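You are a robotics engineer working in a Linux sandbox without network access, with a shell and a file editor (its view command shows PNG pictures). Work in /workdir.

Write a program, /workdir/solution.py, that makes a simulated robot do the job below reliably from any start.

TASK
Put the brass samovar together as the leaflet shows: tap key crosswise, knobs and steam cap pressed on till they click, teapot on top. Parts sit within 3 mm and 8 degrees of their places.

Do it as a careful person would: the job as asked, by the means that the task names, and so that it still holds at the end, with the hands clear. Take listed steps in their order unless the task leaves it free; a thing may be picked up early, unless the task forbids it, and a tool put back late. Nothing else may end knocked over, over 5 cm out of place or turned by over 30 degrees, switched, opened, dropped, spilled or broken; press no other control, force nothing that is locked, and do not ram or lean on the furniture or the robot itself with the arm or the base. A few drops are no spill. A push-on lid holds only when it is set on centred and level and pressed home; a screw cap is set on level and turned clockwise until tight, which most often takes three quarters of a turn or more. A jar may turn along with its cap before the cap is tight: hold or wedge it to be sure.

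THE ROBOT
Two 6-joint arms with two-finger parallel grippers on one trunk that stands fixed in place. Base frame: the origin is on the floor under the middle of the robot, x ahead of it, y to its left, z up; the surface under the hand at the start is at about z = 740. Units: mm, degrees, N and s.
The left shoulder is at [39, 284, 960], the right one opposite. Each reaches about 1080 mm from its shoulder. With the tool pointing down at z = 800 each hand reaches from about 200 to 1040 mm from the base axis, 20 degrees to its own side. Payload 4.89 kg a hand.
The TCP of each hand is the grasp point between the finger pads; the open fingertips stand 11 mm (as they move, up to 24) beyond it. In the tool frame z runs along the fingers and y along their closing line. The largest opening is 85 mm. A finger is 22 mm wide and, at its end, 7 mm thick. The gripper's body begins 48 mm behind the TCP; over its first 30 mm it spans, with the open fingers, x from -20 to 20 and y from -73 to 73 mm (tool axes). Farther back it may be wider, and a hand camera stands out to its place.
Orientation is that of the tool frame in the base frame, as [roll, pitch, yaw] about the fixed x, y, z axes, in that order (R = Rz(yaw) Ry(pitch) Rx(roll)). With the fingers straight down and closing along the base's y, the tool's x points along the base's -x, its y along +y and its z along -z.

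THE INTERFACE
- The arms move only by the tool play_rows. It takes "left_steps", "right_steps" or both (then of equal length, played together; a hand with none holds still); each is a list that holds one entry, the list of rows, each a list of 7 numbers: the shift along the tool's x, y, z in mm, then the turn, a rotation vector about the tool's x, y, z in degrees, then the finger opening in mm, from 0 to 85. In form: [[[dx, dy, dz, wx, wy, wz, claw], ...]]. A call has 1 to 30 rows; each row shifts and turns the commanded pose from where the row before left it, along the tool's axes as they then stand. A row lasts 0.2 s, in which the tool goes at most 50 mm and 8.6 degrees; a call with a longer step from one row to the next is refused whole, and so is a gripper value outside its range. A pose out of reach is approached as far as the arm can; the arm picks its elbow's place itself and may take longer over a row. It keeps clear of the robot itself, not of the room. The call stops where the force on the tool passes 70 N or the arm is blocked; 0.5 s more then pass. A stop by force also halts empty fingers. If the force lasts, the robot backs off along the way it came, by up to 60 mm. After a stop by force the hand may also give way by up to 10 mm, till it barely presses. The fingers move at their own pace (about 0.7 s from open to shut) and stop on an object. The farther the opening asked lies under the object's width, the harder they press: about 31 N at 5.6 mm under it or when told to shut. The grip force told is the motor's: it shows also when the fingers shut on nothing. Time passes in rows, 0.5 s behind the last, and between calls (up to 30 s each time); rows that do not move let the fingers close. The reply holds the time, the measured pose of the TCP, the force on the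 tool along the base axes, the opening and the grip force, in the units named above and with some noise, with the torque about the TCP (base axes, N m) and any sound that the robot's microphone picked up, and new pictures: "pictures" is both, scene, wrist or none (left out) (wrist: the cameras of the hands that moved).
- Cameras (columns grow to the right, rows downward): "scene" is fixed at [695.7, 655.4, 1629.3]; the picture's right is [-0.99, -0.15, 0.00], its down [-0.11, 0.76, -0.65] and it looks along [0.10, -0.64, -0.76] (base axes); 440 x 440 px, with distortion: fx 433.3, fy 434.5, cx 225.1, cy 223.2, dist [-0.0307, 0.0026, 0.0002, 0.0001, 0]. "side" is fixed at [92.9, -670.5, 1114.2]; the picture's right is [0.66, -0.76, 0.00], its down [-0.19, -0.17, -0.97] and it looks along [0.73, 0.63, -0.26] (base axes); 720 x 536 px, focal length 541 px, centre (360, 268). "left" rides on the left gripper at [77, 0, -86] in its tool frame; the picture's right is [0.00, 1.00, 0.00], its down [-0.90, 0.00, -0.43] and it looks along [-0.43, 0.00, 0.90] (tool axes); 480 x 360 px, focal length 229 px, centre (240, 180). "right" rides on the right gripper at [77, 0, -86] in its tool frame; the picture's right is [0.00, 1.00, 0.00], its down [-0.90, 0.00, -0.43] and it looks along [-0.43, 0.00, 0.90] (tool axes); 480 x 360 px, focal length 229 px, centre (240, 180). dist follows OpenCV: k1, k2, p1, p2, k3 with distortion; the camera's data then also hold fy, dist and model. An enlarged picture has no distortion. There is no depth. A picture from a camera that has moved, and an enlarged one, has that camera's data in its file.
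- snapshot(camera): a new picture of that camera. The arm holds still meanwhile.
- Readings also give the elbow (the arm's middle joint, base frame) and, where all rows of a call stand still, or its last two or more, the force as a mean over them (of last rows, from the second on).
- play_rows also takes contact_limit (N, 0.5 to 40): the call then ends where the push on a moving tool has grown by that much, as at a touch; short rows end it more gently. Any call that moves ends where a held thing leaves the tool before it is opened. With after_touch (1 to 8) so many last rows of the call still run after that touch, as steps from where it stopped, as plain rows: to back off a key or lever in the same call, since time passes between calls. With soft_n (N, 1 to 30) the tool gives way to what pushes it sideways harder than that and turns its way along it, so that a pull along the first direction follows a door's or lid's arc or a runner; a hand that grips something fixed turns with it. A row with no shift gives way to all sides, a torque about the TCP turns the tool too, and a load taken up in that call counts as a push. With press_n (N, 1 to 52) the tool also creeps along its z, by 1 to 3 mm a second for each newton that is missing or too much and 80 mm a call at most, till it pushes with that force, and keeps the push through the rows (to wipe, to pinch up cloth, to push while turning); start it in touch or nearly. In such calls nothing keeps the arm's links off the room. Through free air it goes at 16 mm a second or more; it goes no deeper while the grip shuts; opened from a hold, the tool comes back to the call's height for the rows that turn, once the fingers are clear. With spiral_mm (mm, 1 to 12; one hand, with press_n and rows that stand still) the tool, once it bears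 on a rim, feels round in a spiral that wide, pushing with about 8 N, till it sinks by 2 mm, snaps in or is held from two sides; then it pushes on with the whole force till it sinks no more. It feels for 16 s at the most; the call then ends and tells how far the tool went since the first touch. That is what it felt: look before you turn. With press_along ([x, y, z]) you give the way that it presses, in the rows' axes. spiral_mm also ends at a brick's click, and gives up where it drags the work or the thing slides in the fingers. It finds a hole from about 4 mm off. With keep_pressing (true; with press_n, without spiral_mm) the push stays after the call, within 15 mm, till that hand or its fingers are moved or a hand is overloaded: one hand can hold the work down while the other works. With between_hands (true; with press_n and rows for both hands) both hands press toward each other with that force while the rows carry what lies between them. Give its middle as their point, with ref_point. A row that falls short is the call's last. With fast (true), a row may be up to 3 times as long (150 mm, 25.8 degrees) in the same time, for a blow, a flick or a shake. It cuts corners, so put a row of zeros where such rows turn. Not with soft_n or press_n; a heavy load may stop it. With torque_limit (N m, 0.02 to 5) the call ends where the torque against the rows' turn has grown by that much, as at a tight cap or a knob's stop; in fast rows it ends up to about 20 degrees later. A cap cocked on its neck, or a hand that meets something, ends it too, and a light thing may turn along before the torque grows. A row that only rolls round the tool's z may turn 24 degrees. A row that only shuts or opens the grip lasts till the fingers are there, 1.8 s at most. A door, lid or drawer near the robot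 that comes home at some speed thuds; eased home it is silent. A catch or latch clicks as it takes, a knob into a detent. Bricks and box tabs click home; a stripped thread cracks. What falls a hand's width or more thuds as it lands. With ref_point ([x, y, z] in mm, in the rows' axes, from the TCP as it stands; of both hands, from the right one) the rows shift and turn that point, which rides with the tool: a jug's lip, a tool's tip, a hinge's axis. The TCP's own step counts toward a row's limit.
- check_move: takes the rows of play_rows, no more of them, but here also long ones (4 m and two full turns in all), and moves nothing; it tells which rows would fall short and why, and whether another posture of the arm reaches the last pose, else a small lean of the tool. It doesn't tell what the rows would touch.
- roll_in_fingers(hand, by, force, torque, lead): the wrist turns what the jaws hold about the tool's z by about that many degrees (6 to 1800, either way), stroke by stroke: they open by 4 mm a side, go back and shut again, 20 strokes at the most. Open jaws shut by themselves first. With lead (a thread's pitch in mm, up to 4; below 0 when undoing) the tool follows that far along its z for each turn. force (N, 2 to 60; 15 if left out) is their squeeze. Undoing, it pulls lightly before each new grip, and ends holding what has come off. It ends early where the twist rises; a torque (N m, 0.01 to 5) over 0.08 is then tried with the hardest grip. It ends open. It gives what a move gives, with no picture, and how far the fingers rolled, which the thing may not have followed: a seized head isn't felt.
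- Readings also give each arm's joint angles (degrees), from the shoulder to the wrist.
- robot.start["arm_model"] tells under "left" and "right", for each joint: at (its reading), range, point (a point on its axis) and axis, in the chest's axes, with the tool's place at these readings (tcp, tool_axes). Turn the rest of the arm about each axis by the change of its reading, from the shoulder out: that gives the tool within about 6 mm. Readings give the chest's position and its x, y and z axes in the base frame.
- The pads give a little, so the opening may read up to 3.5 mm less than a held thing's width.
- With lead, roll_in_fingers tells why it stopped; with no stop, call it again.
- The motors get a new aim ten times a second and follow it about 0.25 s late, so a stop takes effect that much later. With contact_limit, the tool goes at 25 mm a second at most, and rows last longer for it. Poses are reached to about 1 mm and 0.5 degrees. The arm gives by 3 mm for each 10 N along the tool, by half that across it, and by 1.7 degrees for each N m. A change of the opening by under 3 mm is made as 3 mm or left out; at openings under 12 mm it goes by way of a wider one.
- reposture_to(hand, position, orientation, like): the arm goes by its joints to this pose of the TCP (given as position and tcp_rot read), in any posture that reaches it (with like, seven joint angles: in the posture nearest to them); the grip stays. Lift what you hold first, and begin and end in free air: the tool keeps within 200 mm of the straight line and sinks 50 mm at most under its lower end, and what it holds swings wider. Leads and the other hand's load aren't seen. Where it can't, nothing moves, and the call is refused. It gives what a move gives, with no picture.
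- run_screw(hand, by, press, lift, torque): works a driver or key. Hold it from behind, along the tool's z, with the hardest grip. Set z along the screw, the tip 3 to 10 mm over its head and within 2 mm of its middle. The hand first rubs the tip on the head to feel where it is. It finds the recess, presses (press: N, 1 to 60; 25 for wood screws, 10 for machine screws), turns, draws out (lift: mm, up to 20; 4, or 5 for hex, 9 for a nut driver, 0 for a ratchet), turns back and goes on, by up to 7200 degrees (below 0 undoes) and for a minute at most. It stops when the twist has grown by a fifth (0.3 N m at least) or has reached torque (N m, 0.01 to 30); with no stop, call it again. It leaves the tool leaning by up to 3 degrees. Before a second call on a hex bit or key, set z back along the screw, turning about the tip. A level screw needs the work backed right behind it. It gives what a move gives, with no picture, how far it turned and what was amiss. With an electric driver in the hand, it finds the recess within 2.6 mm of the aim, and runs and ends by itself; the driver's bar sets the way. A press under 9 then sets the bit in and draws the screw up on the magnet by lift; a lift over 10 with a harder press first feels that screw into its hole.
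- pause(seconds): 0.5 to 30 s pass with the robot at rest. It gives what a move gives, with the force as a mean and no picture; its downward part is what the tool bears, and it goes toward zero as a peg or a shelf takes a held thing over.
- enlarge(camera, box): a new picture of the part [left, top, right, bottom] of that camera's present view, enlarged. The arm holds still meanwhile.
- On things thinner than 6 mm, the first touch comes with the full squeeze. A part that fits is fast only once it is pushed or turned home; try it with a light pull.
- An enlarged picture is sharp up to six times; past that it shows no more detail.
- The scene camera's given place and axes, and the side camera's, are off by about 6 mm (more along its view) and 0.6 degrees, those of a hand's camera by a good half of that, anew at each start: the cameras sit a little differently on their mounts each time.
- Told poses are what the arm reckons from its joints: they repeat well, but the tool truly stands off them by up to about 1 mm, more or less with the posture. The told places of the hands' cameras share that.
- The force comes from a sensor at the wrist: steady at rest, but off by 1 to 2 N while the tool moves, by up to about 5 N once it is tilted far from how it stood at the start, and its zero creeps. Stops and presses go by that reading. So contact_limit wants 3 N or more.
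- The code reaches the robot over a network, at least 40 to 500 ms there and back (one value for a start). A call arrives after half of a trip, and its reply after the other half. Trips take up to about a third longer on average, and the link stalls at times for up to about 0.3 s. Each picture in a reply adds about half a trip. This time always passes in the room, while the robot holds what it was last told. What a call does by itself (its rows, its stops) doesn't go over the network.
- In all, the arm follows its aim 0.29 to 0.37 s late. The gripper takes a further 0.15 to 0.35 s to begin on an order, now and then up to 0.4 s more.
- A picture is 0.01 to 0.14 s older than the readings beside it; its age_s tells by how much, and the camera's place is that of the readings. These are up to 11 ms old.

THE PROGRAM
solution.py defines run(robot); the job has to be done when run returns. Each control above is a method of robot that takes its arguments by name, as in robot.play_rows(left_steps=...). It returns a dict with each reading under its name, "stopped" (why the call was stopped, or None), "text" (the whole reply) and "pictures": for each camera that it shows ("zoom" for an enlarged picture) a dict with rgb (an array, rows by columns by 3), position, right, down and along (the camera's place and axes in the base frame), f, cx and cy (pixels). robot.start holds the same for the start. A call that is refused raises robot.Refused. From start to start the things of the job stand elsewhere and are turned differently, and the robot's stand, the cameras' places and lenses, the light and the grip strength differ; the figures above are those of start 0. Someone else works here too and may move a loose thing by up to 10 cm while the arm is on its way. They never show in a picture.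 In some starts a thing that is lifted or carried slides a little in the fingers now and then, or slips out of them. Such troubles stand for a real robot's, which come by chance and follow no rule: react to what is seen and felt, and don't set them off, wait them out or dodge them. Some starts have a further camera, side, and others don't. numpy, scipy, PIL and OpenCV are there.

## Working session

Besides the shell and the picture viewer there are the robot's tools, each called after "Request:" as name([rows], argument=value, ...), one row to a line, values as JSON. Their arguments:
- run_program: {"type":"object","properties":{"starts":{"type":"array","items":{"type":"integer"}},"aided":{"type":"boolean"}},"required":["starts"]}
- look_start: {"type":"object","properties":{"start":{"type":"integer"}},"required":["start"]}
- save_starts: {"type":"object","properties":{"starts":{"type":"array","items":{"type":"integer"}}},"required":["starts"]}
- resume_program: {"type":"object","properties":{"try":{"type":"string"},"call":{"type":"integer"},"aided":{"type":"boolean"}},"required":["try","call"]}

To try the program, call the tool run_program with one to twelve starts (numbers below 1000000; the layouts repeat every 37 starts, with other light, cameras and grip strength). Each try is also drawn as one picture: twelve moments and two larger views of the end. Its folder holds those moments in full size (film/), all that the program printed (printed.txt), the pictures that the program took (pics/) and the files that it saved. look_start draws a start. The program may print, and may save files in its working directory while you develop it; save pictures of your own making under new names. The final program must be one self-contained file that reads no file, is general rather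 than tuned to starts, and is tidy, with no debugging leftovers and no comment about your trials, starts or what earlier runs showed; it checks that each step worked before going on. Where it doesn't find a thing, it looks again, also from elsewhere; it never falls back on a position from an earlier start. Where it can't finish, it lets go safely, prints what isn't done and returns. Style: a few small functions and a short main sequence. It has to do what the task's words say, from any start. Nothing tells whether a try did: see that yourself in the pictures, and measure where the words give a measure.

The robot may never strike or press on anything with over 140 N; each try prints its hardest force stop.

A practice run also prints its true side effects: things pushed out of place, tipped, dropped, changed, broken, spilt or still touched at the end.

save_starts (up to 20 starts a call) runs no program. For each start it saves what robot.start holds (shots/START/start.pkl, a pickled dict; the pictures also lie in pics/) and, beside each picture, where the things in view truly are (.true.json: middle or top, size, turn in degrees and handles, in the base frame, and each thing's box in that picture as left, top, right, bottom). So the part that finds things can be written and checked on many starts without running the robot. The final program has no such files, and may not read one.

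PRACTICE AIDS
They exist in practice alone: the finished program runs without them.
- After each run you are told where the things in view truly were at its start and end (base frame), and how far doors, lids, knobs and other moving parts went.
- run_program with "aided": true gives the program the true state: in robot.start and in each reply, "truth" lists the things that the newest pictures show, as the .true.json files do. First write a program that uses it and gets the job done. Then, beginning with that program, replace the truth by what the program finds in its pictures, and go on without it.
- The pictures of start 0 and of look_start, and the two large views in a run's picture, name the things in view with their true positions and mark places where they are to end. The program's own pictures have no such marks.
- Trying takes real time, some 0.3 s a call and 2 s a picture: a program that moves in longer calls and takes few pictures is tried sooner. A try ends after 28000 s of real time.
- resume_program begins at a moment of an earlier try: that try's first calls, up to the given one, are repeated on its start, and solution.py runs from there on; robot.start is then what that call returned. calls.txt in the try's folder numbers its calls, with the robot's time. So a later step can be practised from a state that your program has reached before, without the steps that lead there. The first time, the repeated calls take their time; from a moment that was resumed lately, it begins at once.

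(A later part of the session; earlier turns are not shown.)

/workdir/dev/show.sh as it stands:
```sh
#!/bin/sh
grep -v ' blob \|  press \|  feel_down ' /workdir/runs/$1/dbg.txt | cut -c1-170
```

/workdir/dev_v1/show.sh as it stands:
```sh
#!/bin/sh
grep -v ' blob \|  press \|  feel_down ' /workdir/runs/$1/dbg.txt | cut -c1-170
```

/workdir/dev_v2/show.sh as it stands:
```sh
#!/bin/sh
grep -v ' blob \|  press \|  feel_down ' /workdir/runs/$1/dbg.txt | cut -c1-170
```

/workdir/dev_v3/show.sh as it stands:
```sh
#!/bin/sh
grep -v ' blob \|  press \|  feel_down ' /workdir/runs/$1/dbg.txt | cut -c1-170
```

Request:
run_program(starts=[148,149,150,151,152,153,154,155,156,157])

```text
start 148: the program ran to its end; ended at 647 s after 235 calls; force stops 0; side effects: none; picture: runs/030_start148/film.png
truly, at the start (base frame, mm): fire grate middle [833.0, 65.0, 755.0], turned 27.0 degrees; samovar urn middle [908.0, 328.0, 824.0], turned 173.0 degrees; tap key middle [961.0, 39.0, 768.0], turned 58.0 degrees; samovar lid middle [943.0, -240.0, 753.0], turned 20.0 degrees; samovar crown middle [789.0, -356.0, 756.0], turned 8.0 degrees; small teapot middle [949.0, -401.0, 773.0], turned -150.0 degrees; small teapot lid middle [735.0, 313.0, 755.0], turned 77.0 degrees; lid knob middle [812.0, -151.0, 751.0], turned -128.0 degrees; lid knob middle [746.0, -268.0, 751.0], turned -176.0 degrees; steam cap middle [668.0, -45.0, 748.0], turned 137.0 degrees; key block middle [705.0, 180.0, 753.0], turned -90.0 degrees; samovar stand middle [870.0, -50.0, 767.0], turned -90.0 degrees
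truly, at the end (base frame, mm): fire grate middle [870.0, -50.0, 785.0], turned 17.0 degrees; samovar urn middle [843.0, -51.0, 865.0], turned -89.0 degrees; tap key middle [781.0, -52.0, 848.0], turned 90.0 degrees; samovar lid middle [871.0, -50.0, 918.0], turned -90.0 degrees; samovar crown middle [871.0, -50.0, 951.0], turned -14.0 degrees; small teapot middle [871.0, -50.0, 986.0], turned -89.0 degrees; small teapot lid middle [870.0, -50.0, 1027.0], turned 51.0 degrees; lid knob middle [871.0, -2.0, 931.0], turned 156.0 degrees; lid knob middle [871.0, -98.0, 931.0], turned -134.0 degrees; steam cap middle [919.0, -49.0, 928.0], turned 125.0 degrees

start 149: the program ran to its end; ended at 768 s after 313 calls; force stops 0; side effects: none; picture: runs/030_start149/film.png
truly, at the start (base frame, mm): fire grate middle [759.0, -8.0, 755.0], turned -71.0 degrees; samovar urn middle [1021.0, 175.0, 824.0], turned 90.0 degrees; tap key middle [720.0, 216.0, 748.0], turned 89.0 degrees; samovar lid middle [856.0, -212.0, 753.0], turned -95.0 degrees; samovar crown middle [714.0, -331.0, 756.0], turned 161.0 degrees; small teapot middle [853.0, -467.0, 773.0], turned 179.0 degrees; small teapot lid middle [668.0, 349.0, 755.0], turned 68.0 degrees; lid knob middle [747.0, -77.0, 751.0], turned 98.0 degrees; lid knob middle [993.0, 16.0, 751.0], turned -53.0 degrees; steam cap middle [755.0, -149.0, 748.0], turned 68.0 degrees; key block middle [796.0, 241.0, 753.0], turned -94.0 degrees; samovar stand middle [870.0, -50.0, 767.0], turned -90.0 degrees
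truly, at the end (base frame, mm): fire grate middle [870.0, -49.0, 785.0], turned -91.0 degrees; samovar urn middle [842.0, -49.0, 865.0], turned -90.0 degrees; tap key middle [780.0, -49.0, 848.0], turned -86.0 degrees; samovar lid middle [872.0, -48.0, 918.0], turned -89.0 degrees; samovar crown middle [871.0, -49.0, 951.0], turned 82.0 degrees; small teapot middle [872.0, -48.0, 986.0], turned -90.0 degrees; small teapot lid middle [872.0, -49.0, 1027.0], turned 37.0 degrees; lid knob middle [872.0, -96.0, 931.0], turned -136.0 degrees; lid knob middle [871.0, 0.0, 931.0], turned 90.0 degrees; steam cap middle [920.0, -48.0, 928.0], turned 57.0 degrees

start 150: the program ran to its end; ended at 626 s after 244 calls; force stops 0; side effects: none; picture: runs/030_start150/film.png
truly, at the start (base frame, mm): fire grate middle [719.0, -3.0, 755.0], turned 82.0 degrees; samovar urn middle [953.0, 237.0, 824.0], turned -129.0 degrees; tap key middle [799.0, 419.0, 768.0], turned -85.0 degrees; samovar lid middle [803.0, -242.0, 753.0], turned -83.0 degrees; samovar crown middle [766.0, -459.0, 756.0], turned -62.0 degrees; small teapot middle [917.0, -508.0, 773.0], turned -62.0 degrees; small teapot lid middle [707.0, 295.0, 755.0], turned 62.0 degrees; lid knob middle [827.0, -370.0, 751.0], turned -93.0 degrees; lid knob middle [700.0, -363.0, 751.0], turned 134.0 degrees; steam cap middle [948.0, -161.0, 748.0], turned 23.0 degrees; key block middle [705.0, 180.0, 753.0], turned -90.0 degrees; samovar stand middle [870.0, -50.0, 767.0], turned -90.0 degrees
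truly, at the end (base frame, mm): fire grate middle [869.0, -50.0, 785.0], turned 62.0 degrees; samovar urn middle [842.0, -50.0, 865.0], turned -90.0 degrees; tap key middle [780.0, -51.0, 848.0], turned -90.0 degrees; samovar lid middle [870.0, -49.0, 918.0], turned -90.0 degrees; samovar crown middle [871.0, -50.0, 951.0], turned 59.0 degrees; small teapot middle [872.0, -48.0, 986.0], turned -89.0 degrees; small teapot lid middle [871.0, -49.0, 1027.0], turned 33.0 degrees; lid knob middle [870.0, -97.0, 931.0], turned -130.0 degrees; lid knob middle [870.0, -1.0, 931.0], turned 140.0 degrees; steam cap middle [918.0, -49.0, 928.0], turned 129.0 degrees

start 151: the program ran to its end; ended at 683 s after 240 calls; force stops 0; side effects: none; picture: runs/030_start151/film.png
truly, at the start (base frame, mm): fire grate middle [830.0, 561.0, 755.0], turned 18.0 degrees; samovar urn middle [888.0, 298.0, 824.0], turned 89.0 degrees; tap key middle [707.0, 107.0, 768.0], turned 161.0 degrees; samovar lid middle [832.0, -48.0, 753.0], turned 94.0 degrees; samovar crown middle [731.0, -270.0, 756.0], turned 104.0 degrees; small teapot middle [897.0, -348.0, 773.0], turned 77.0 degrees; small teapot lid middle [680.0, 40.0, 755.0], turned 21.0 degrees; lid knob middle [716.0, -97.0, 751.0], turned 19.0 degrees; lid knob middle [647.0, -78.0, 751.0], turned -132.0 degrees; steam cap middle [816.0, -147.0, 748.0], turned -67.0 degrees; key block middle [655.0, 330.0, 753.0], turned -90.0 degrees; samovar stand middle [820.0, 100.0, 767.0], turned -90.0 degrees
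truly, at the end (base frame, mm): fire grate middle [820.0, 100.0, 785.0], turned -92.0 degrees; samovar urn middle [792.0, 100.0, 865.0], turned -90.0 degrees; tap key middle [730.0, 100.0, 848.0], turned -90.0 degrees; samovar lid middle [821.0, 100.0, 918.0], turned -90.0 degrees; samovar crown middle [821.0, 101.0, 951.0], turned 135.0 degrees; small teapot middle [821.0, 101.0, 986.0], turned -89.0 degrees; small teapot lid middle [821.0, 101.0, 1027.0], turned 1.0 degrees; lid knob middle [821.0, 52.0, 931.0], turned -110.0 degrees; lid knob middle [821.0, 148.0, 931.0], turned 139.0 degrees; steam cap middle [869.0, 99.0, 928.0], turned -133.0 degrees; key block middle [655.0, 330.0, 753.0], turned -90.0 degrees

start 152: the program ran to its end; ended at 645 s after 252 calls; force stops 0; side effects: none; picture: runs/030_start152/film.png
truly, at the start (base frame, mm): fire grate middle [935.0, 6.0, 755.0], turned 55.0 degrees; samovar urn middle [841.0, 343.0, 824.0], turned 179.0 degrees; tap key middle [759.0, 503.0, 768.0], turned 37.0 degrees; samovar lid middle [878.0, -141.0, 753.0], turned 16.0 degrees; samovar crown middle [649.0, -271.0, 756.0], turned -140.0 degrees; small teapot middle [834.0, -311.0, 773.0], turned 87.0 degrees; small teapot lid middle [635.0, 482.0, 755.0], turned 133.0 degrees; lid knob middle [625.0, 131.0, 751.0], turned -97.0 degrees; lid knob middle [778.0, -20.0, 751.0], turned -127.0 degrees; steam cap middle [616.0, -38.0, 748.0], turned -176.0 degrees; key block middle [655.0, 330.0, 753.0], turned -90.0 degrees
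truly, at the end (base frame, mm): fire grate middle [820.0, 100.0, 785.0], turned 55.0 degrees; samovar urn middle [792.0, 100.0, 865.0], turned -90.0 degrees; tap key middle [730.0, 99.0, 848.0], turned -90.0 degrees; samovar lid middle [821.0, 100.0, 918.0], turned -90.0 degrees; samovar crown middle [821.0, 100.0, 951.0], turned -109.0 degrees; small teapot middle [821.0, 101.0, 986.0], turned -90.0 degrees; small teapot lid middle [820.0, 101.0, 1027.0], turned -28.0 degrees; lid knob middle [821.0, 148.0, 931.0], turned 129.0 degrees; lid knob middle [821.0, 52.0, 931.0], turned -146.0 degrees; steam cap middle [869.0, 99.0, 928.0], turned 159.0 degrees; key block middle [655.0, 330.0, 753.0], turned -90.0 degrees

start 153: the program ran to its end; ended at 935 s after 408 calls; force stops 0; side effects: none; picture: runs/030_start153/film.png
truly, at the start (base frame, mm): fire grate middle [734.0, 396.0, 755.0], turned 36.0 degrees; samovar urn middle [917.0, 248.0, 824.0], turned -78.0 degrees; tap key middle [745.0, -21.0, 768.0], turned 56.0 degrees; samovar lid middle [922.0, -354.0, 753.0], turned -161.0 degrees; samovar crown middle [814.0, -170.0, 756.0], turned 172.0 degrees; small teapot middle [748.0, -442.0, 773.0], turned 153.0 degrees; small teapot lid middle [735.0, 260.0, 755.0], turned -166.0 degrees; lid knob middle [697.0, -238.0, 751.0], turned -132.0 degrees; lid knob middle [661.0, -90.0, 751.0], turned 171.0 degrees; steam cap middle [959.0, -152.0, 748.0], turned 100.0 degrees; key block middle [705.0, 180.0, 753.0], turned -90.0 degrees
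truly, at the end (base frame, mm): fire grate middle [870.0, -51.0, 785.0], turned -63.0 degrees; samovar urn middle [843.0, -50.0, 865.0], turned -90.0 degrees; tap key middle [782.0, -50.0, 848.0], turned 90.0 degrees; samovar lid middle [872.0, -51.0, 918.0], turned -90.0 degrees; samovar crown middle [871.0, -49.0, 951.0], turned 162.0 degrees; small teapot middle [872.0, -49.0, 988.0], turned -110.0 degrees; small teapot lid middle [735.0, 260.0, 755.0], turned -166.0 degrees; lid knob middle [872.0, -99.0, 931.0], turned -127.0 degrees; lid knob middle [872.0, -3.0, 931.0], turned 140.0 degrees; steam cap middle [920.0, -51.0, 928.0], turned -88.0 degrees
Stopped, because the teapot is nowhere to be seen. Not in place: teapot, teapot lid.

start 154: the program ran to its end; ended at 742 s after 268 calls; force stops 0; side effects: none; picture: runs/030_start154/film.png
truly, at the start (base frame, mm): fire grate middle [959.0, 85.0, 755.0], turned -93.0 degrees; samovar urn middle [937.0, 312.0, 824.0], turned -137.0 degrees; tap key middle [657.0, 342.0, 768.0], turned 29.0 degrees; samovar lid middle [767.0, -161.0, 753.0], turned 87.0 degrees; samovar crown middle [673.0, -299.0, 756.0], turned 45.0 degrees; small teapot middle [819.0, -412.0, 773.0], turned 64.0 degrees; small teapot lid middle [722.0, 120.0, 755.0], turned -28.0 degrees; lid knob middle [639.0, -149.0, 751.0], turned 162.0 degrees; lid knob middle [848.0, 110.0, 751.0], turned -104.0 degrees; steam cap middle [713.0, -32.0, 748.0], turned -32.0 degrees; key block middle [655.0, 230.0, 753.0], turned -90.0 degrees; samovar stand middle [820.0, 0.0, 767.0], turned -90.0 degrees
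truly, at the end (base frame, mm): fire grate middle [820.0, 0.0, 785.0], turned -103.0 degrees; samovar urn middle [792.0, 0.0, 865.0], turned -90.0 degrees; tap key middle [730.0, 1.0, 848.0], turned -90.0 degrees; samovar lid middle [819.0, 1.0, 918.0], turned -90.0 degrees; samovar crown middle [821.0, 0.0, 951.0], turned -175.0 degrees; small teapot middle [821.0, -1.0, 986.0], turned -91.0 degrees; small teapot lid middle [821.0, -1.0, 1027.0], turned -90.0 degrees; lid knob middle [819.0, -47.0, 931.0], turned -131.0 degrees; lid knob middle [819.0, 49.0, 931.0], turned 104.0 degrees; steam cap middle [867.0, 1.0, 928.0], turned -135.0 degrees

start 155: the program ran to its end; ended at 818 s after 317 calls; force stops 0; side effects: none; picture: runs/030_start155/film.png
truly, at the start (base frame, mm): fire grate middle [676.0, -41.0, 755.0], turned 172.0 degrees; samovar urn middle [919.0, 334.0, 824.0], turned -34.0 degrees; tap key middle [991.0, 22.0, 768.0], turned 176.0 degrees; samovar lid middle [861.0, -203.0, 753.0], turned -81.0 degrees; samovar crown middle [711.0, -260.0, 756.0], turned -82.0 degrees; small teapot middle [857.0, -352.0, 773.0], turned 21.0 degrees; small teapot lid middle [705.0, 56.0, 755.0], turned -68.0 degrees; lid knob middle [622.0, -158.0, 751.0], turned -24.0 degrees; lid knob middle [705.0, -365.0, 751.0], turned -117.0 degrees; steam cap middle [646.0, 145.0, 748.0], turned 42.0 degrees; key block middle [655.0, 230.0, 753.0], turned -90.0 degrees; samovar stand middle [820.0, 0.0, 767.0], turned -90.0 degrees
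truly, at the end (base frame, mm): fire grate middle [820.0, 0.0, 785.0], turned 172.0 degrees; samovar urn middle [793.0, -1.0, 865.0], turned -90.0 degrees; tap key middle [731.0, -1.0, 848.0], turned -90.0 degrees; samovar lid middle [821.0, -1.0, 918.0], turned -90.0 degrees; samovar crown middle [822.0, -1.0, 951.0], turned 47.0 degrees; small teapot middle [822.0, 0.0, 986.0], turned -90.0 degrees; small teapot lid middle [821.0, 0.0, 1027.0], turned -28.0 degrees; lid knob middle [820.0, 47.0, 931.0], turned 121.0 degrees; lid knob middle [821.0, -49.0, 931.0], turned -119.0 degrees; steam cap middle [869.0, 0.0, 928.0], turned 140.0 degrees

start 156: the program ran to its end; ended at 696 s after 264 calls; force stops 0; side effects: none; picture: runs/030_start156/film.png
truly, at the start (base frame, mm): fire grate middle [690.0, -8.0, 755.0], turned 108.0 degrees; samovar urn middle [900.0, 363.0, 824.0], turned 128.0 degrees; tap key middle [843.0, 179.0, 768.0], turned -124.0 degrees; samovar lid middle [832.0, -113.0, 753.0], turned -139.0 degrees; samovar crown middle [669.0, -230.0, 756.0], turned -89.0 degrees; small teapot middle [857.0, -404.0, 773.0], turned 63.0 degrees; small teapot lid middle [673.0, 446.0, 755.0], turned 36.0 degrees; lid knob middle [654.0, -136.0, 751.0], turned 42.0 degrees; lid knob middle [728.0, -317.0, 751.0], turned 17.0 degrees; steam cap middle [705.0, -86.0, 748.0], turned 49.0 degrees; key block middle [655.0, 280.0, 753.0], turned -90.0 degrees; samovar stand middle [820.0, 50.0, 767.0], turned -90.0 degrees
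truly, at the end (base frame, mm): fire grate middle [821.0, 50.0, 785.0], turned 58.0 degrees; samovar urn middle [791.0, 50.0, 865.0], turned -90.0 degrees; tap key middle [729.0, 50.0, 848.0], turned 90.0 degrees; samovar lid middle [820.0, 50.0, 918.0], turned -90.0 degrees; samovar crown middle [819.0, 50.0, 951.0], turned -69.0 degrees; small teapot middle [818.0, 49.0, 986.0], turned -90.0 degrees; small teapot lid middle [818.0, 49.0, 1027.0], turned -115.0 degrees; lid knob middle [820.0, 98.0, 931.0], turned 141.0 degrees; lid knob middle [820.0, 2.0, 931.0], turned -108.0 degrees; steam cap middle [868.0, 50.0, 928.0], turned -177.0 degrees; key block middle [655.0, 280.0, 753.0], turned -90.0 degrees

start 157: the program ran to its end; ended at 675 s after 233 calls; force stops 0; side effects: none; picture: runs/030_start157/film.png
truly, at the start (base frame, mm): fire grate middle [597.0, -155.0, 755.0], turned 136.0 degrees; samovar urn middle [842.0, 352.0, 824.0], turned 124.0 degrees; tap key middle [948.0, 41.0, 768.0], turned 145.0 degrees; samovar lid middle [891.0, -162.0, 753.0], turned 121.0 degrees; samovar crown middle [687.0, -372.0, 756.0], turned 132.0 degrees; small teapot middle [854.0, -478.0, 773.0], turned -152.0 degrees; small teapot lid middle [697.0, 136.0, 755.0], turned -65.0 degrees; lid knob middle [897.0, -301.0, 751.0], turned -106.0 degrees; lid knob middle [757.0, -169.0, 751.0], turned 45.0 degrees; steam cap middle [679.0, -93.0, 748.0], turned -43.0 degrees; key block middle [655.0, 230.0, 753.0], turned -90.0 degrees; samovar stand middle [820.0, 0.0, 767.0], turned -90.0 degrees
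truly, at the end (base frame, mm): fire grate middle [821.0, 1.0, 785.0], turned -5.0 degrees; samovar urn middle [793.0, -1.0, 865.0], turned -90.0 degrees; tap key middle [731.0, -1.0, 848.0], turned 90.0 degrees; samovar lid middle [821.0, -1.0, 918.0], turned -89.0 degrees; samovar crown middle [821.0, -1.0, 951.0], turned -77.0 degrees; small teapot middle [821.0, 0.0, 986.0], turned -90.0 degrees; small teapot lid middle [820.0, 0.0, 1027.0], turned 24.0 degrees; lid knob middle [822.0, -49.0, 931.0], turned -139.0 degrees; lid knob middle [820.0, 47.0, 931.0], turned 141.0 degrees; steam cap middle [869.0, 0.0, 928.0], turned -158.0 degrees
```

```bash
cd /workdir/dev && ./show.sh 030_start153 | head -150
```

```text
   17 #7 SCAN left [ 649.9  340.4 1109.8] missing 12
   17 #17   look table urn sup 0.80 0.80 0.80 d [-0.3  0.   0.3] [-0.  -0.   0.1] at [945.9 254.4 740.7] 
   17 #17   TURN urn 180
   17 #17   look table urn sup 0.79 0.79 0.79 d [0. 0. 0.] [ 0.  -0.  -0.1] at [945.9 254.4 740.7] 
   32 #21 SCAN left [ 649.8   90.2 1109.9] missing 5
   32 #26   look table lid sup 0.66 0.66 0.66 d [ 0.6 -0.7 -0.7] [ 0.   0.  -3.5] at [ 924.  -356.2  739. ] 
   32 #26   TURN lid -124
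   32 #26   look table lid sup 0.72 0.72 0.72 d [ 0.2 -0.3 -0.3] [-0.   0.  -0.8] at [ 924.2 -356.5  738.7] 
   48 #39 SCAN right [ 649.8 -339.8 1110.5] missing 1
   48 #42   look table teapot sup 0.81 0.81 0.81 d [-0.4  0.2  0.7] [-0. -0.  0.] at [ 749.5 -441.9  741.2] 
   48 #42   look table teapot sup 0.82 0.82 0.82 d [-0.3  0.1  0.5] [-0. -0.  0.] at [ 749.2 -441.7  741.8] 
   54 #43 SCAN right [ 650.1  -89.8 1110.7] missing 0
   54 #44 PLAN grate left w 12 SEAT az110 tilt10 q6 105 sp61 -> az-30 tilt10 q6 -8 sp25 0.8s
   65 #47   look table grate sup 0.77 0.77 0.77 d [-1.4  0.5  0. ] [0. 0. 0.] at [734. 397. 740.] 
   72 #49     lower z 777.2 to go [ 0.6 -0.8 -0.5] F [-0.2  0.7 -0.2] gap 26.0  
   82 #52     SLIP at [858.8  25.7 856.6]  in row 23 (left hand): the he []
   82 #52 DO put_back
   87 #55 TROUBLE in move : the part slipped out of the left hand
   92 #56 SCAN left [ 650.3  339.9 1110.6] missing 1
   92 #58 PLAN grate right w 12 SEAT az30 tilt10 q6 -7 sp30 -> az20 tilt10 q6 -4 sp44 0.8s
  104 #61   look table grate sup 0.62 0.62 0.62 d [-0.8  1.7  0.7] [-0.  0.  0.] at [852.1  67.7 740.7] 
  112 #63     lower z 776.7 to go [-0.6  0.1 -0.5] F [-0.5 -0.1  0.5] gap 26.0  
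  119 #67   look hand  grate sup 0.61 0.61 0.61 d [-0.3 -0.1 -0.1] [ 0.2 -0.  -0.2] at [872.7 -51.7 813.8] 
  119 #68   look seat  stand sup 0.69 0.69 0.70 d [-0.9  1.7  0.8] [-0. -0.  0.] at [870.8 -49.6 740.7] 
  128 #70     lower z 806.8 to go [-0.2  0.4 -8.3] F [-0.6 -0.3  1.2] gap 12.1 touch 
  132 #73   look put   grate sup 0.62 0.61 0.61 d [ 0.2 -0.4 -0.1] [-0.2 -0.   0. ] at [871.  -49.9 770.6] 
  132 #73 PLAN steam cap right w 26 ('rest', array([ 767. , -300.2,  748.4]), 0) az10 tilt20 q6 -2 sp37 -> az-90 tilt0 q6 88 sp59 2.3s
  139 #75   look table steam cap sup 0.77 0.77 0.77 0.18 0.11 0.11 0.26 0.20 0.12 0.17 0.11 0.12 0.66 0.71 0.17 d [-1.8  2.4  0.9] [ 0.   0.  -0.6] at [ 962.1 -163.9  749
  148 #77     lower z 770.1 to go [-0.  -0.1  1.8] F [-0.2  0.   0.7] gap 40.0  
  157 #81   look hand  steam cap sup 0.71 0.71 0.71 d [ 0.2  0.2 -0.2] [-0.   0.6 -0.2] at [ 767.7 -299.9  764.6] 
  162 #83     lower z 768.8 to go [ 0.1 -0.2 -8.6] F [ 0.  -0.7  1. ] gap 26.0 touch 
  165 #85 PLAN urn left w 44.8 SEAT az-18 tilt20 q6 -17 sp49 -> az-30 tilt20 q6 -8 sp34 0.3s
  177 #88   look table urn sup 0.80 0.80 0.80 d [-1.2 -0.  -0.2] [-0.  -0.   0.1] at [944.7 254.4 740.5] 
  177 #88   TURN urn None
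  186 #90     lower z 902.6 to go [-0.4 -0.2 -0.3] F [ 0.5  0.8 -0.4] gap 59.2  
  195 #94   look hand  urn sup 0.76 0.76 0.76 d [ 0.  -0.3  0.2] [-0.  -0.2  0.1] at [871.4 -48.8 817.8] 
  195 #95   look seat  stand sup 0.64 0.64 0.64 d [-0.2 -0.9 -0. ] [-0. -0. -0.] at [870.6 -50.5 739.9] 
  202 #97     lower z 943.9 to go [-1.1 -1.  -8.7] F [ 0.4 -0.3 -3.8] gap 46.1 touch 
  206 #100   look put   urn sup 0.78 0.78 0.78 d [1.  0.2 0.5] [-0.  -0.1  0.1] at [871.6 -50.3 781.4] 
  206 #100   look put   urn sup 0.78 0.78 0.78 d [ 0. -0.  0.] [-0. -0.  0.] at [871.6 -50.3 781.4] 
  206 #100 PLAN tap key right w 35 SEAT az-35 tilt10 q6 58 sp54 -> az0 tilt10 q6 18 sp60 0.4s
  220 #103   look table tap key sup 0.73 0.73 0.73 d [-0.6  1.3  0.8] [ 0.  -0.   0.6] at [746.1 -20.5 740.5] 
  228 #105     lower z 793.4 to go [-0.5 -0.5 -1. ] F [-0.5 -0.4 -0.4] gap 49.1  
  236 #109   look hand  tap key sup 0.69 0.69 0.69 d [ 0.6  0.7 -0.5] [ 0.5  0.2 -0.2] at [780.7 -50.9 858.9] 
  236 #110   look seat  urn sup 0.76 0.77 0.77 d [1.2 0.8 0.5] [-0.  0.  0.] at [872.9 -49.5 781.4] 
  244 #112     lower z 873.5 to go [-0.7  0.6 -7.9] F [0.2 0.7 0.8] gap 35.2 touch 
  248 #115   look put   tap key sup 0.69 0.69 0.69 d [-0.2 -0.1 -0.2] [-0.1 -0.4 -0.3] at [782.4 -49.7 821.6] 
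  248 #115 PLAN lid right w 56.8 SEAT az-41 tilt10 q6 38 sp44 -> az30 tilt10 q6 -15 sp34 0.4s
  254 #117   look table lid sup 0.67 0.67 0.67 d [-1.6  2.7  1.8] [-0.  -0.   0.4] at [ 922.6 -353.8  740.5] 
  254 #117   look table lid sup 0.67 0.67 0.67 d [-0.  0.  0.] [-0. -0. -0.] at [ 922.6 -353.8  740.5] 
  262 #119     lower z 774.1 to go [-0.5 -0.1 -1.4] F [ 0.4 -0.  -0.1] gap 70.7  
  276 #123   look hand  lid sup 0.76 0.76 0.72 d [0.7 0.3 2.8] [ 0.6 -0.2  2.8] at [872.4 -49.  957.2] 
  276 #124   look seat  urn sup 0.80 0.80 0.80 d [-0.9  0.1  0.6] [-0.  -0.   0.2] at [871.9 -49.4 781.5] 
  287 #127     lower z 942.2 to go [ 0.8 -1.  -8.2] F [-0.6 -0.6  1.4] gap 56.8 touch 
  291 #130   look put   lid sup 0.67 0.67 0.67 d [-0.4  0.1  0. ] [ 0.2 -0.   0.3] at [871.6 -49.3 905.3] 
  291 #130   look put   lid sup 0.67 0.67 0.67 d [-0. -0.  0.] [-0. -0.  0.] at [871.6 -49.3 905.4] 
  291 #130 PLAN left knob left w 21.8 SEAT az171 tilt20 q6 18 sp33 -> az-39 tilt70 q6 -10 sp49 5.6s
  306 #133   look table left knob sup 0.76 0.76 0.76 0.28 0.16 0.11 0.14 0.19 0.36 0.75 0.19 0.19 0.15 0.14 0.17 0.19 0.13 0.12 0.11 0.16 0.16 0.49 0.20 0.13 0.13 0.13 0.
  315 #135     lower z 770.3 to go [-0.6  0.8  0.1] F [-0.   0.5 -0.9] gap 35.5  
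  326 #139   look hand  left knob sup 0.86 0.86 0.86 d [ 0.2  0.1 -0.4] [ 0.1 -0.4 -0.1] at [871.5  -1.  943. ] 
  326 #140   look seat  lid sup 0.70 0.71 0.70 d [ 0.9 -1.8  0.2] [ 0.   0.  -0.4] at [872.4 -51.1 905. ] 
  330 #142     lower z 954.6 to go [ -0.7   0.2 -18.3] F [2.9 1.4 2.5] gap 21.9 touch 
  341 #150   look hand  left knob sup 0.90 0.90 0.90 d [-0.8 -0.   0.7] [-0.1  5.5  0.1] at [870.9  -2.4 943. ] 
  341 #151   look seat  lid sup 0.63 0.64 0.64 d [-0.  -0.3  0.3] [0. 0. 0.] at [872.4 -51.4 905.1] 
  345 #153     lower z 951.6 to go [  0.6  -1.  -16.8] F [3.4 2.3 2.7] gap 21.9 touch 
  365 #166 PLAN right knob right w 21.8 SEAT az-133 tilt30 q6 -32 sp52 -> az50 tilt60 q6 -30 sp34 0.9s
  376 #169   look table right knob sup 0.75 0.75 0.74 0.14 0.13 0.22 0.14 0.09 0.10 0.10 0.73 0.73 0.19 0.15 0.09 0.12 0.16 0.15 0.12 0.10 0.07 0.16 0.14 0.40 0.17 0.10 0
  385 #171     lower z 769.9 to go [ 0.5 -2.1 -1.8] F [-0.2  0.3  0.4] gap 36.4  
  395 #175   look hand  right knob sup 0.86 0.86 0.87 d [ 0.4  0.4 -0.4] [-0.6 -0.3 -0.1] at [871.9 -98.9 942.8] 
  395 #176   look seat  lid sup 0.67 0.65 0.65 d [0.7 1.8 1.3] [-0.   0.  -0.6] at [873.1 -49.5 906. ] 
  401 #178     lower z 946.8 to go [-1.  -0.3 -8.6] F [-0.7 -0.5  3.9] gap 21.9 touch 
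  415 #188   look put   right knob sup 0.81 0.81 0.81 d [-0.3 -0.5  1.1] [-0.  -0.4  0. ] at [872.6 -98.  917.6] 
  415 #188 DO press_home
  420 #190   look seat  right knob sup 0.67 0.68 0.68 d [-0.1 -0.2  1.5] [-0. -0. -0.] at [872.5 -98.2 918. ] 
  426 #192     lower z 974.9 to go [-0.  -0.5 -3.3] F [ 0.  -0.7  4.6] gap 0.0 touch 
  437 #200 PLAN steam cap right w 16.9 ('rest', array([ 791.3, -306.4,  748.4]), 0) az-90 tilt0 q6 -1 sp58 -> az60 tilt0 q6 -151 sp22 48.9s
  460 #202   look table steam cap sup 0.07 0.07 0.07 0.09 0.09 0.14 0.16 0.09 0.09 0.07 0.04 0.03 0.15 0.10 0.07 d [-1.6 -5.1 -0.1] [-0.  -0.1  0.1] at [ 765.4 -305.3  74
  460 #202 TROUBLE in move : the steam cap is not where it should be
  465 #203 SCAN right [ 650.3 -340.  1108.8] missing 1
  465 #205 PLAN steam cap right w 16.9 ('rest', array([ 791.3, -306.4,  748.4]), 0) az-0 tilt0 q6 0 sp58 -> az60 tilt0 q6 -151 sp22 29.6s
  488 #207   look table steam cap sup 0.75 0.75 0.75 0.26 0.16 0.11 0.21 0.12 0.15 0.75 0.16 0.08 0.21 0.10 0.19 d [-0.7  0.1  1.2] [-0.   0.   0.2] at [ 767.7 -288.8  74
  497 #209     lower z 770.5 to go [-0.2 -0.6 -0.2] F [-0.8 -0.  -0.3] gap 30.4  
  500 #211     SLIP at [ 782.3 -288.2  790.5]  in row 4 (right hand): the he []
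  500 #211 DO put_back
  505 #214 TROUBLE in move : the part slipped out of the right hand
  509 #215 SCAN right [ 650.2 -340.1 1109.8] missing 1
  509 #217 PLAN steam cap right w 16.9 ('rest', array([ 791.3, -306.4,  748.4]), 0) az-177 tilt30 q6 -2 sp33 -> az150 tilt10 q6 -153 sp20 18.2s
  532 #219   look table steam cap sup 0.78 0.78 0.78 0.22 0.19 0.13 0.13 0.11 0.22 0.78 0.25 0.12 0.13 0.09 0.16 d [-1.5  0.3  0. ] [ 0.1 -0.5  0.7] at [ 775.8 -286.   75
  540 #221     lower z 771.5 to go [-0.5 -0.3 -0.7] F [-1.   0.6  0.3] gap 31.3  
  550 #225   look hand  steam cap sup 0.82 0.82 0.82 d [ 0.5  0.4 -0.8] [-0.4 -0.4  0.3] at [ 792.1 -306.5  767.3] 
  555 #227     lower z 769.4 to go [-0.9  0.1 -9.1] F [-1.  -0.6  0.8] gap 16.8 touch 
  559 #229 PLAN steam cap right w 16.9 ('rest', array([ 780. , -299.8,  740. ]), 1) az-30 tilt60 q6 -157 sp16 -> az-40 tilt30 q6 43 sp52 15.4s
  578 #231   look table steam cap sup 0.68 0.68 0.68 0.18 0.09 0.24 0.17 0.15 0.13 0.14 0.08 0.25 0.10 0.16 0.69 d [ 1.6  2.9 -0.2] [-0.3 -0.5  0.6] at [ 792.9 -303.5  74
  586 #233     lower z 766.5 to go [ 0.4 -0.5 -1. ] F [ 2.8 -0.2  1.7] gap 30.8  
  599 #238   look hand  steam cap sup 0.71 0.71 0.71 d [ 0.4 -0.  -0.6] [-0.  -0.3  0.2] at [ 779.3 -298.4  759.2] 
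  603 #240     lower z 771.8 to go [  0.2  -0.6 -10.7] F [0.9 0.  1.2] gap 16.8 touch 
  607 #242 PLAN steam cap right w 16.9 SEAT az-40 tilt20 q6 42 sp58 -> az20 tilt20 q6 -5 sp35 0.4s
  611 #244   look table steam cap sup 0.67 0.67 0.67 d [0.4 0.1 0.8] [-0. -0. -0.] at [ 780.4 -299.8  740.8] 
  618 #246     lower z 770.9 to go [0.8 0.  1.1] F [ 0.7 -0.8  0.5] gap 30.8  
  630 #250   look hand  steam cap sup 0.72 0.72 0.72 d [ 0.1 -0.1 -0.2] [-0.  -0.2  0.1] at [920.9 -49.7 942.4] 
  630 #251   look seat  lid sup 0.71 0.71 0.71 d [-0.5 -0.6  0.7] [ 0.  -0.   0.5] at [872.5 -50.1 905.5] 
  636 #253     lower z 947.4 to go [-0.4  0.4 -8.6] F [-0.9 -0.4  0.5] gap 16.8 touch 
  652 #265   look put   steam cap sup 0.82 0.83 0.83 d [-0.1 -0.5  1.8] [-0.1 -0.4 -0. ] at [920.4 -50.4 917.7] 
  652 #265 DO press_home
  656 #267   look seat  steam cap sup 0.62 0.62 0.62 d [ 0.2 -0.1  0.7] [ 0. -0. -0.] at [920.6 -50.5 917.2] 
  662 #269     lower z 969.6 to go [ 0.5 -0.2 -3.7] F [ 1.1 -0.3  0.9] gap 0.0 touch 
  676 #279 PLAN crown right w 74 SEAT az30 tilt20 q6 -23 sp56 -> az20 tilt20 q6 -5 sp46 1.7s
  681 #281   look table crown sup 0.62 0.62 0.62 d [-0.   1.4  1.1] [-0.  0.  0.] at [ 815.  -169.2  741.2] 
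  689 #283     lower z 776.1 to go [-0.7  0.1  0.3] F [-0.3 -0.2  0.2] gap 85.2  
  705 #287   look hand  crown sup 0.65 0.65 0.65 d [ 0.3 -0.2  0.1] [ 0.4 -0.3 -0.7] at [872.3 -51.4 967.9] 
  705 #288   look seat  urn sup 0.75 0.75 0.75 d [-0.6  0.7  0.5] [0.  0.  0.1] at [872.3 -49.5 781.5] 
  712 #290     lower z 972.0 to go [-0.3  1.  -9.2] F [ 0.  -0.5  0.9] gap 72.4 touch 
  725 #299   look put   crown sup 0.59 0.59 0.59 d [-0.  -0.3  1.3] [-0.2 -0.2 -0. ] at [872.3 -49.8 936.5] 
  725 #299 PLAN teapot right w 47.6 SEAT az-97 tilt20 q6 91 sp53 -> az20 tilt20 q6 -5 sp40 0.3s
  731 #301   look table teapot sup 0.76 0.76 0.76 d [-0.9  0.7 -0.3] [-0.  0. -0.] at [ 748.3 -441.   741.5] 
  731 #301   look table teapot sup 0.76 0.76 0.76 d [-0. -0. -0.] [-0.  0.  0.] at [ 748.3 -441.   741.4] 
  740 #303     lower z 824.7 to go [ 0.4  0.8 -0.2] F [-0.5  0.  -0.8] gap 62.4  
  751 #306     SLIP at [ 871.   -51.5 1068.7]  in row 28 (right hand): the h []
  751 #306 DO put_back
  756 #309 TROUBLE in move : the part slipped out of the right hand
  760 #310 SCAN right [ 650.4 -340.4 1110.3] missing 1
  774 #318 SCAN right [ 649.6  -90.  1110.1] missing 1
  806 #335 SCAN left [ 649.5  340.  1110.1] missing 1
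  810 #337 SCAN left [ 649.9   90.  1110. ] missing 1
  840 #354 SCAN right [ 860.4 -240.  1060.3] missing 1
  850 #360 SCAN right [ 800.3 -330.6 1059.8] missing 1
  856 #362 SCAN right [ 760.2  -60.4 1060.4] missing 1
  868 #369 SCAN right [ 650.  -240.5 1000.2] missing 1
  896 #386 SCAN left [ 859.8  240.1 1059.9] missing 1
  902 #389 SCAN left [ 799.6  330.6 1060.6] missing 1
  911 #393 SCAN left [ 759.9   59.9 1060. ] missing 1
  917 #396 SCAN left [ 649.9  240.  1000.6] missing 1
  935 #408 END
```

```bash
cd /workdir/dev && cat p6_job.py
```

```text
# ---------------------------------------------------------------- the job

# Where the left hand looks from (x, y, z, azimuth, tilt); the right hand mirrors it.
SURVEY = [(650, 340, 1110, 0, 15), (650, 90, 1110, 0, 15)]
LOOKOUTS = [(860, 240, 1060, 0, 15), (800, 330, 1060, -55, 10), (760, 60, 1060, 55, 10), (650, 240, 1000, 0, 0)]

# How far a pose may be off, along and about x, y and z.
IN_SEAT = np.array([1, 1, 0.5, 0, 0, 1])
IN_HAND = np.array([1, 0.5, 1, 1, 2, 0.7])


class Fitter:
    """Both arms and what they know of the room."""

    def __init__(self, robot):
        self.room = Room()
        self.arms = {side: Arm(robot, side) for side in SIGN}

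    def go(self, arm, target, load=None):
        """Move the arm through free air, by way of its home if need be. A load is carried low over bare table."""
        shape = load or Shape(gripper(arm.gap) + gripper(arm.opening))

        def risk(path):
            return (shape.headroom(path, posture(arm.side, path)[2]) + 30) @ (self.room.danger(path[:, :3, 3]) + 0.1)

        def best(start, end):
            found = routes(arm.side, start, end, shape, self.room.cloud(), LOW if load else HIGH)
            return min(itertools.islice(found, 13), key=risk, default=None) if load else next(found, None)

        for stops in [arm.aim, target], [arm.aim, arm.home, target]:
            paths = [best(*pair) for pair in itertools.pairwise(stops)]
            if all(path is not None for path in paths):
                return arm.follow(np.vstack(paths))
        raise Trouble(f"the {arm.side} arm finds no free path")

    def travel(self, arm, target):
        """Send the other arm home, then move this one."""
        for other in self.arms.values():
            if other is not arm and other.away:
                self.go(other, other.home)
        self.go(arm, target)

    def scan(self, arm):
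        """Take a picture and look closely at whatever in it could be a missing part."""
        room, masks, tried = self.room, Masks(arm.snapshot(), arm.green), []
        while room.missing() and len(tried) < 14 and (blob := masks.blob(room.known(), tried)):
            tried.append(blob)
            close = Masks(arm.zoom([blob[0]], 2 * blob[1] + 20), arm.green)
            if found := identify(close, blob[0], room.missing(), room.known(), fallen=len(room.spots) > 0):
                part, pose = found
                with suppress(Trouble):
                    part.pose = pose if part.mates > 1 else self.examine(arm, part, pose, strict=True)
        return masks

    def scans(self):
        """Scan from place after place, beginning with the arm that is at work."""
        arms = sorted(self.arms.values(), key=lambda arm: not arm.away)
        for stations, arm in itertools.product((SURVEY, LOOKOUTS), arms):
            for x, y, z, azimuth, tilt in stations:
                arm.opening = 85
                self.travel(arm, shift(x, SIGN[arm.side] * y, z) @ aimed(SIGN[arm.side] * azimuth, tilt))
                yield self.scan(arm)

    def search(self, *parts):
        """Look until these parts are found."""
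        scans = self.scans()
        while lost := [part.name for part in parts if part.pose is None]:
            if next(scans, None) is None:
                raise Trouble(f"the {lost[0]} is nowhere to be seen")

    def prepare(self):
        """Calibrate both cameras, find the parts and map the table."""
        for arm in self.arms.values():
            self.go(arm, arm.home)
            arm.calibrate()
        survey = []
        for masks in self.scans():
            survey.append(masks)
            if len(survey) >= 2 * len(SURVEY) and not self.room.missing():
                break
        self.room.chart(survey)
        self.room.sort_knobs()

    def measure(self, arm, part, pose, spread, frame=None, others=()):
        """The part's pose in an enlarged picture of where it is expected."""
        view = arm.zoom(apply(pose, part.coarse), 8)
        return locate(view, part, pose, spread, frame, [*bodies(self.room.known(part)), *others])

    def examine(self, arm, part, pose, strict=False):
        """Measure a part that rests by itself. If strict, its turn has to be beyond doubt."""
        if part.mates > 1:
            return self.measure(arm, part, pose, *part.leeway(pose))
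        view = arm.zoom(np.vstack([apply(pose @ turn(yaw * Z), part.coarse) for yaw in (0, 90, 180, 270)]), 8)
        others = bodies(self.room.known(part))
        pose = locate(view, part, pose, *part.leeway(pose), others)
        turned = true_turn(view, part, pose, others)
        if turned is None and strict:
            raise Trouble(f"the turn of the {part.name} does not show")
        return pose if turned is None else locate(view, part, turned, *part.leeway(turned), others)

    def pick(self, arm, part, grasp, width):
        """Go to the part, look at it again and shut the fingers on it. Returns its pose in the hand."""
        arm.opening = opening_for(width)
        self.travel(arm, UP @ part.pose @ grasp)
        planned, part.pose = part.pose, None
        part.pose = self.examine(arm, part, planned)
        tool = part.pose @ grasp
        if (np.abs(tool - planned @ grasp)[:3] > (0.1, 0.1, 0.1, 12)).any() \
                or Shape(gripper(arm.gap)).clearance(tool, self.room.cloud(part, fine=True), 3) < 2:
            raise Trouble(f"the {part.name} has moved")
        arm.straight(UP @ tool)
        touched = arm.lower(tool, 5)
        held, part.pose = inv(arm.pose) @ part.pose, None
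        if not touched:
            arm.grip(0)
        if touched or abs(arm.gap - width) > 3.5:
            part.misses.append(tool)
            arm.let_go(opening_for(width))
            raise Trouble(f"the fingers missed the {part.name}")
        return held

    def find_seat(self, arm, part, carried):
        """Measure the base that the carried part is bound for. Returns the part's place on it."""
        try:
            seen = self.measure(arm, part.base, part.base.pose, IN_SEAT, others=[(part.solids, carried)])
        except OutOfSight:
            return part.place
        except Trouble:
            if part.base.base is None:
                part.base.pose = None
            raise
        self.room.move_samovar(part.base, seen)
        return seen @ part.seat

    def put(self, arm, part, held, goal):
        """Carry the held part to the goal on the table, or without a goal to its seat, and set it down."""
        entry, clicks = (part.entry, part.clicks) if goal is None else (0, False)
        above = shift(z=entry + 18)
        self.go(arm, above @ (part.place if goal is None else goal) @ inv(held), loaded(part, held, arm.gap))
        for _ in range(4):
            spread = IN_HAND + np.append(np.zeros(3), 2 * held[:3, 2] ** 2)
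            carried = self.measure(arm, part, arm.pose @ held, spread, arm.pose @ shift(z=finger_tip(arm.gap) - 8))
            target = self.find_seat(arm, part, carried) if goal is None else goal
            held = inv(arm.pose) @ carried
            tool = target @ inv(held)
            arm.straight(shift(z=entry + 7) @ tool)
            rest, level, arm.snapped = arm.force, tool[2, 3] + 1.3 * clicks, False
            touched = arm.lower(shift(z=-8) @ tool, 1.6)
            if arm.pose[2, 3] > level + 1.5:
                arm.feel_down(rest, level + 0.5)
            if touched and arm.pose[2, 3] < level + 2.5 and arm.gap > 2:
                break
            arm.straight(above @ tool)
        else:
            raise Trouble(f"the {part.name} does not go down into its place")
        if clicks:
            arm.press(rest, level - 4)
        arm.let_go(opening_for(arm.gap))
        part.pose, part.mounted = target, clicks and arm.snapped

    def put_back(self, arm, part, held, origin):
        """After a failed move: if the part is still in the hand, set it down where it was taken from."""
        width = arm.gap
        arm.grip(0)
        with suppress(Trouble):
            if arm.gap > 2:
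                self.go(arm, origin, loaded(part, held, arm.gap))
        with suppress(Trouble):
            if arm.gap > 2:
                arm.lower(shift(z=TABLE - arm.aim[2, 3]) @ arm.aim, 3)
        arm.let_go(opening_for(width))

    def press_home(self, part):
        """Press on the middle of the part's top with the edge of the shut fingertips until it clicks."""
        side, touch = fingertip_pose(self.room, part)
        arm = self.arms[side]
        arm.opening, arm.snapped = 0, False
        self.travel(arm, UP @ shift(*part.top) @ touch)
        for offset in 0, -0.7, 0.7:
            part.pose = self.measure(arm, part, part.pose, IN_SEAT)
            tool = shift(*part.top + offset * X) @ touch
            arm.straight(shift(z=7) @ tool)
            rest = arm.force
            arm.lower(shift(z=-4) @ tool, 1.6)
            arm.press(rest, arm.pose[2, 3] - 3)
            arm.straight(UP @ tool)
            if arm.snapped:
                part.mounted = True
                return
        raise Trouble(f"the {part.name} does not click")

    def check(self, arm, part):
        """Look whether the part that has just been let go sits in its place, and see to its click."""
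        seen = self.examine(arm, part, part.pose)
        error = inv(part.pose) @ seen
        if norm(error[:3, 3]) > 2.5 + part.clicks or norm(turn_of(error)) > 5:
            part.pose = seen
            raise Trouble(f"the {part.name} does not sit right")
        part.pose = shift(z=part.place[2, 3] + 1.3 * part.clicks - seen[2, 3]) @ seen @ turn(swing(Z, seen[2, :3]))
        if part.clicks:
            self.press_home(part)
        else:
            part.mounted = True

    def move(self, part, seat):
        """Plan and make one move of the part: into the seat or on the way to it, or without a seat aside."""
        side, grasp, width, goal = plan(self.room, part, seat)
        arm = self.arms[side]
        held = self.pick(arm, part, grasp, width)
        origin = shift(z=20 if part.on_table(arm.pose @ held) else HOVER) @ arm.aim
        try:
            arm.straight(origin)
            self.put(arm, part, held, None if goal is seat else goal)
        except Trouble:
            part.misses.append(origin)
            self.put_back(arm, part, held, origin)
            raise
        if goal is seat and not part.mounted:
            self.check(arm, part)

    def pull(self, part):
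        """Take a part that no proper grasp can reach anyhow, and draw it into the open."""
        side, opening, start, end = plan_pull(self.room, part)
        arm = self.arms[side]
        arm.opening = opening
        self.travel(arm, start @ BACK)
        part.pose = None
        part.misses.append(start)
        try:
            if not arm.play([*paced([arm.aim, start], 4), start], contact_limit=4):
                arm.grip(0)
                arm.play(paced([start, shift(z=3) @ start, end], 5), contact_limit=8)
        finally:
            arm.grip(opening)
            arm.straight(arm.aim @ BACK)

    def set_aside(self, part, urn):
        """Move the part to a free spot if the urn, once in its place, would be in the way of taking it."""
        for _ in range(3):
            with suppress(Trouble):
                self.search(part, urn.base)
                if hemmed_in(self.room, part, urn):
                    self.move(part, None)
                return

    def advance(self, part):
        """Bring the part a step nearer to its place."""
        toppled = part.name == "urn" and part.pose[2, 2] < 0.9
        try:
            self.move(part, None if toppled else part.place)
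        except NoWay:
            self.pull(part)

    def mount(self, part):
        """Move the part, looking and planning anew after any trouble, until it sits in its place."""
        why = "it keeps ending up elsewhere"
        for _ in range(14):
            self.search(part, part.base)
            try:
                self.advance(part)
            except NoWay:
                raise
            except Trouble as trouble:
                why = trouble
            if part.mounted:
                return
        raise Trouble(f"gave up on the {part.name}: {why}")

    def withdraw(self):
        for arm in self.arms.values():
            with suppress(Trouble):
                self.go(arm, arm.home)


def run(robot):
    fitter = Fitter(robot)
    _, _, grate, urn, *later = fitter.room.parts
    try:
        fitter.prepare()
        fitter.mount(grate)
        for part in later:
            fitter.set_aside(part, urn)
        for part in urn, *later:
            fitter.mount(part)
    except (Trouble, robot.Refused) as trouble:
        undone = ", ".join(part.name for part in (grate, urn, *later) if not part.mounted)
        print(f"Stopped, because {trouble}. Not in place: {undone}.")
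    fitter.withdraw()
```

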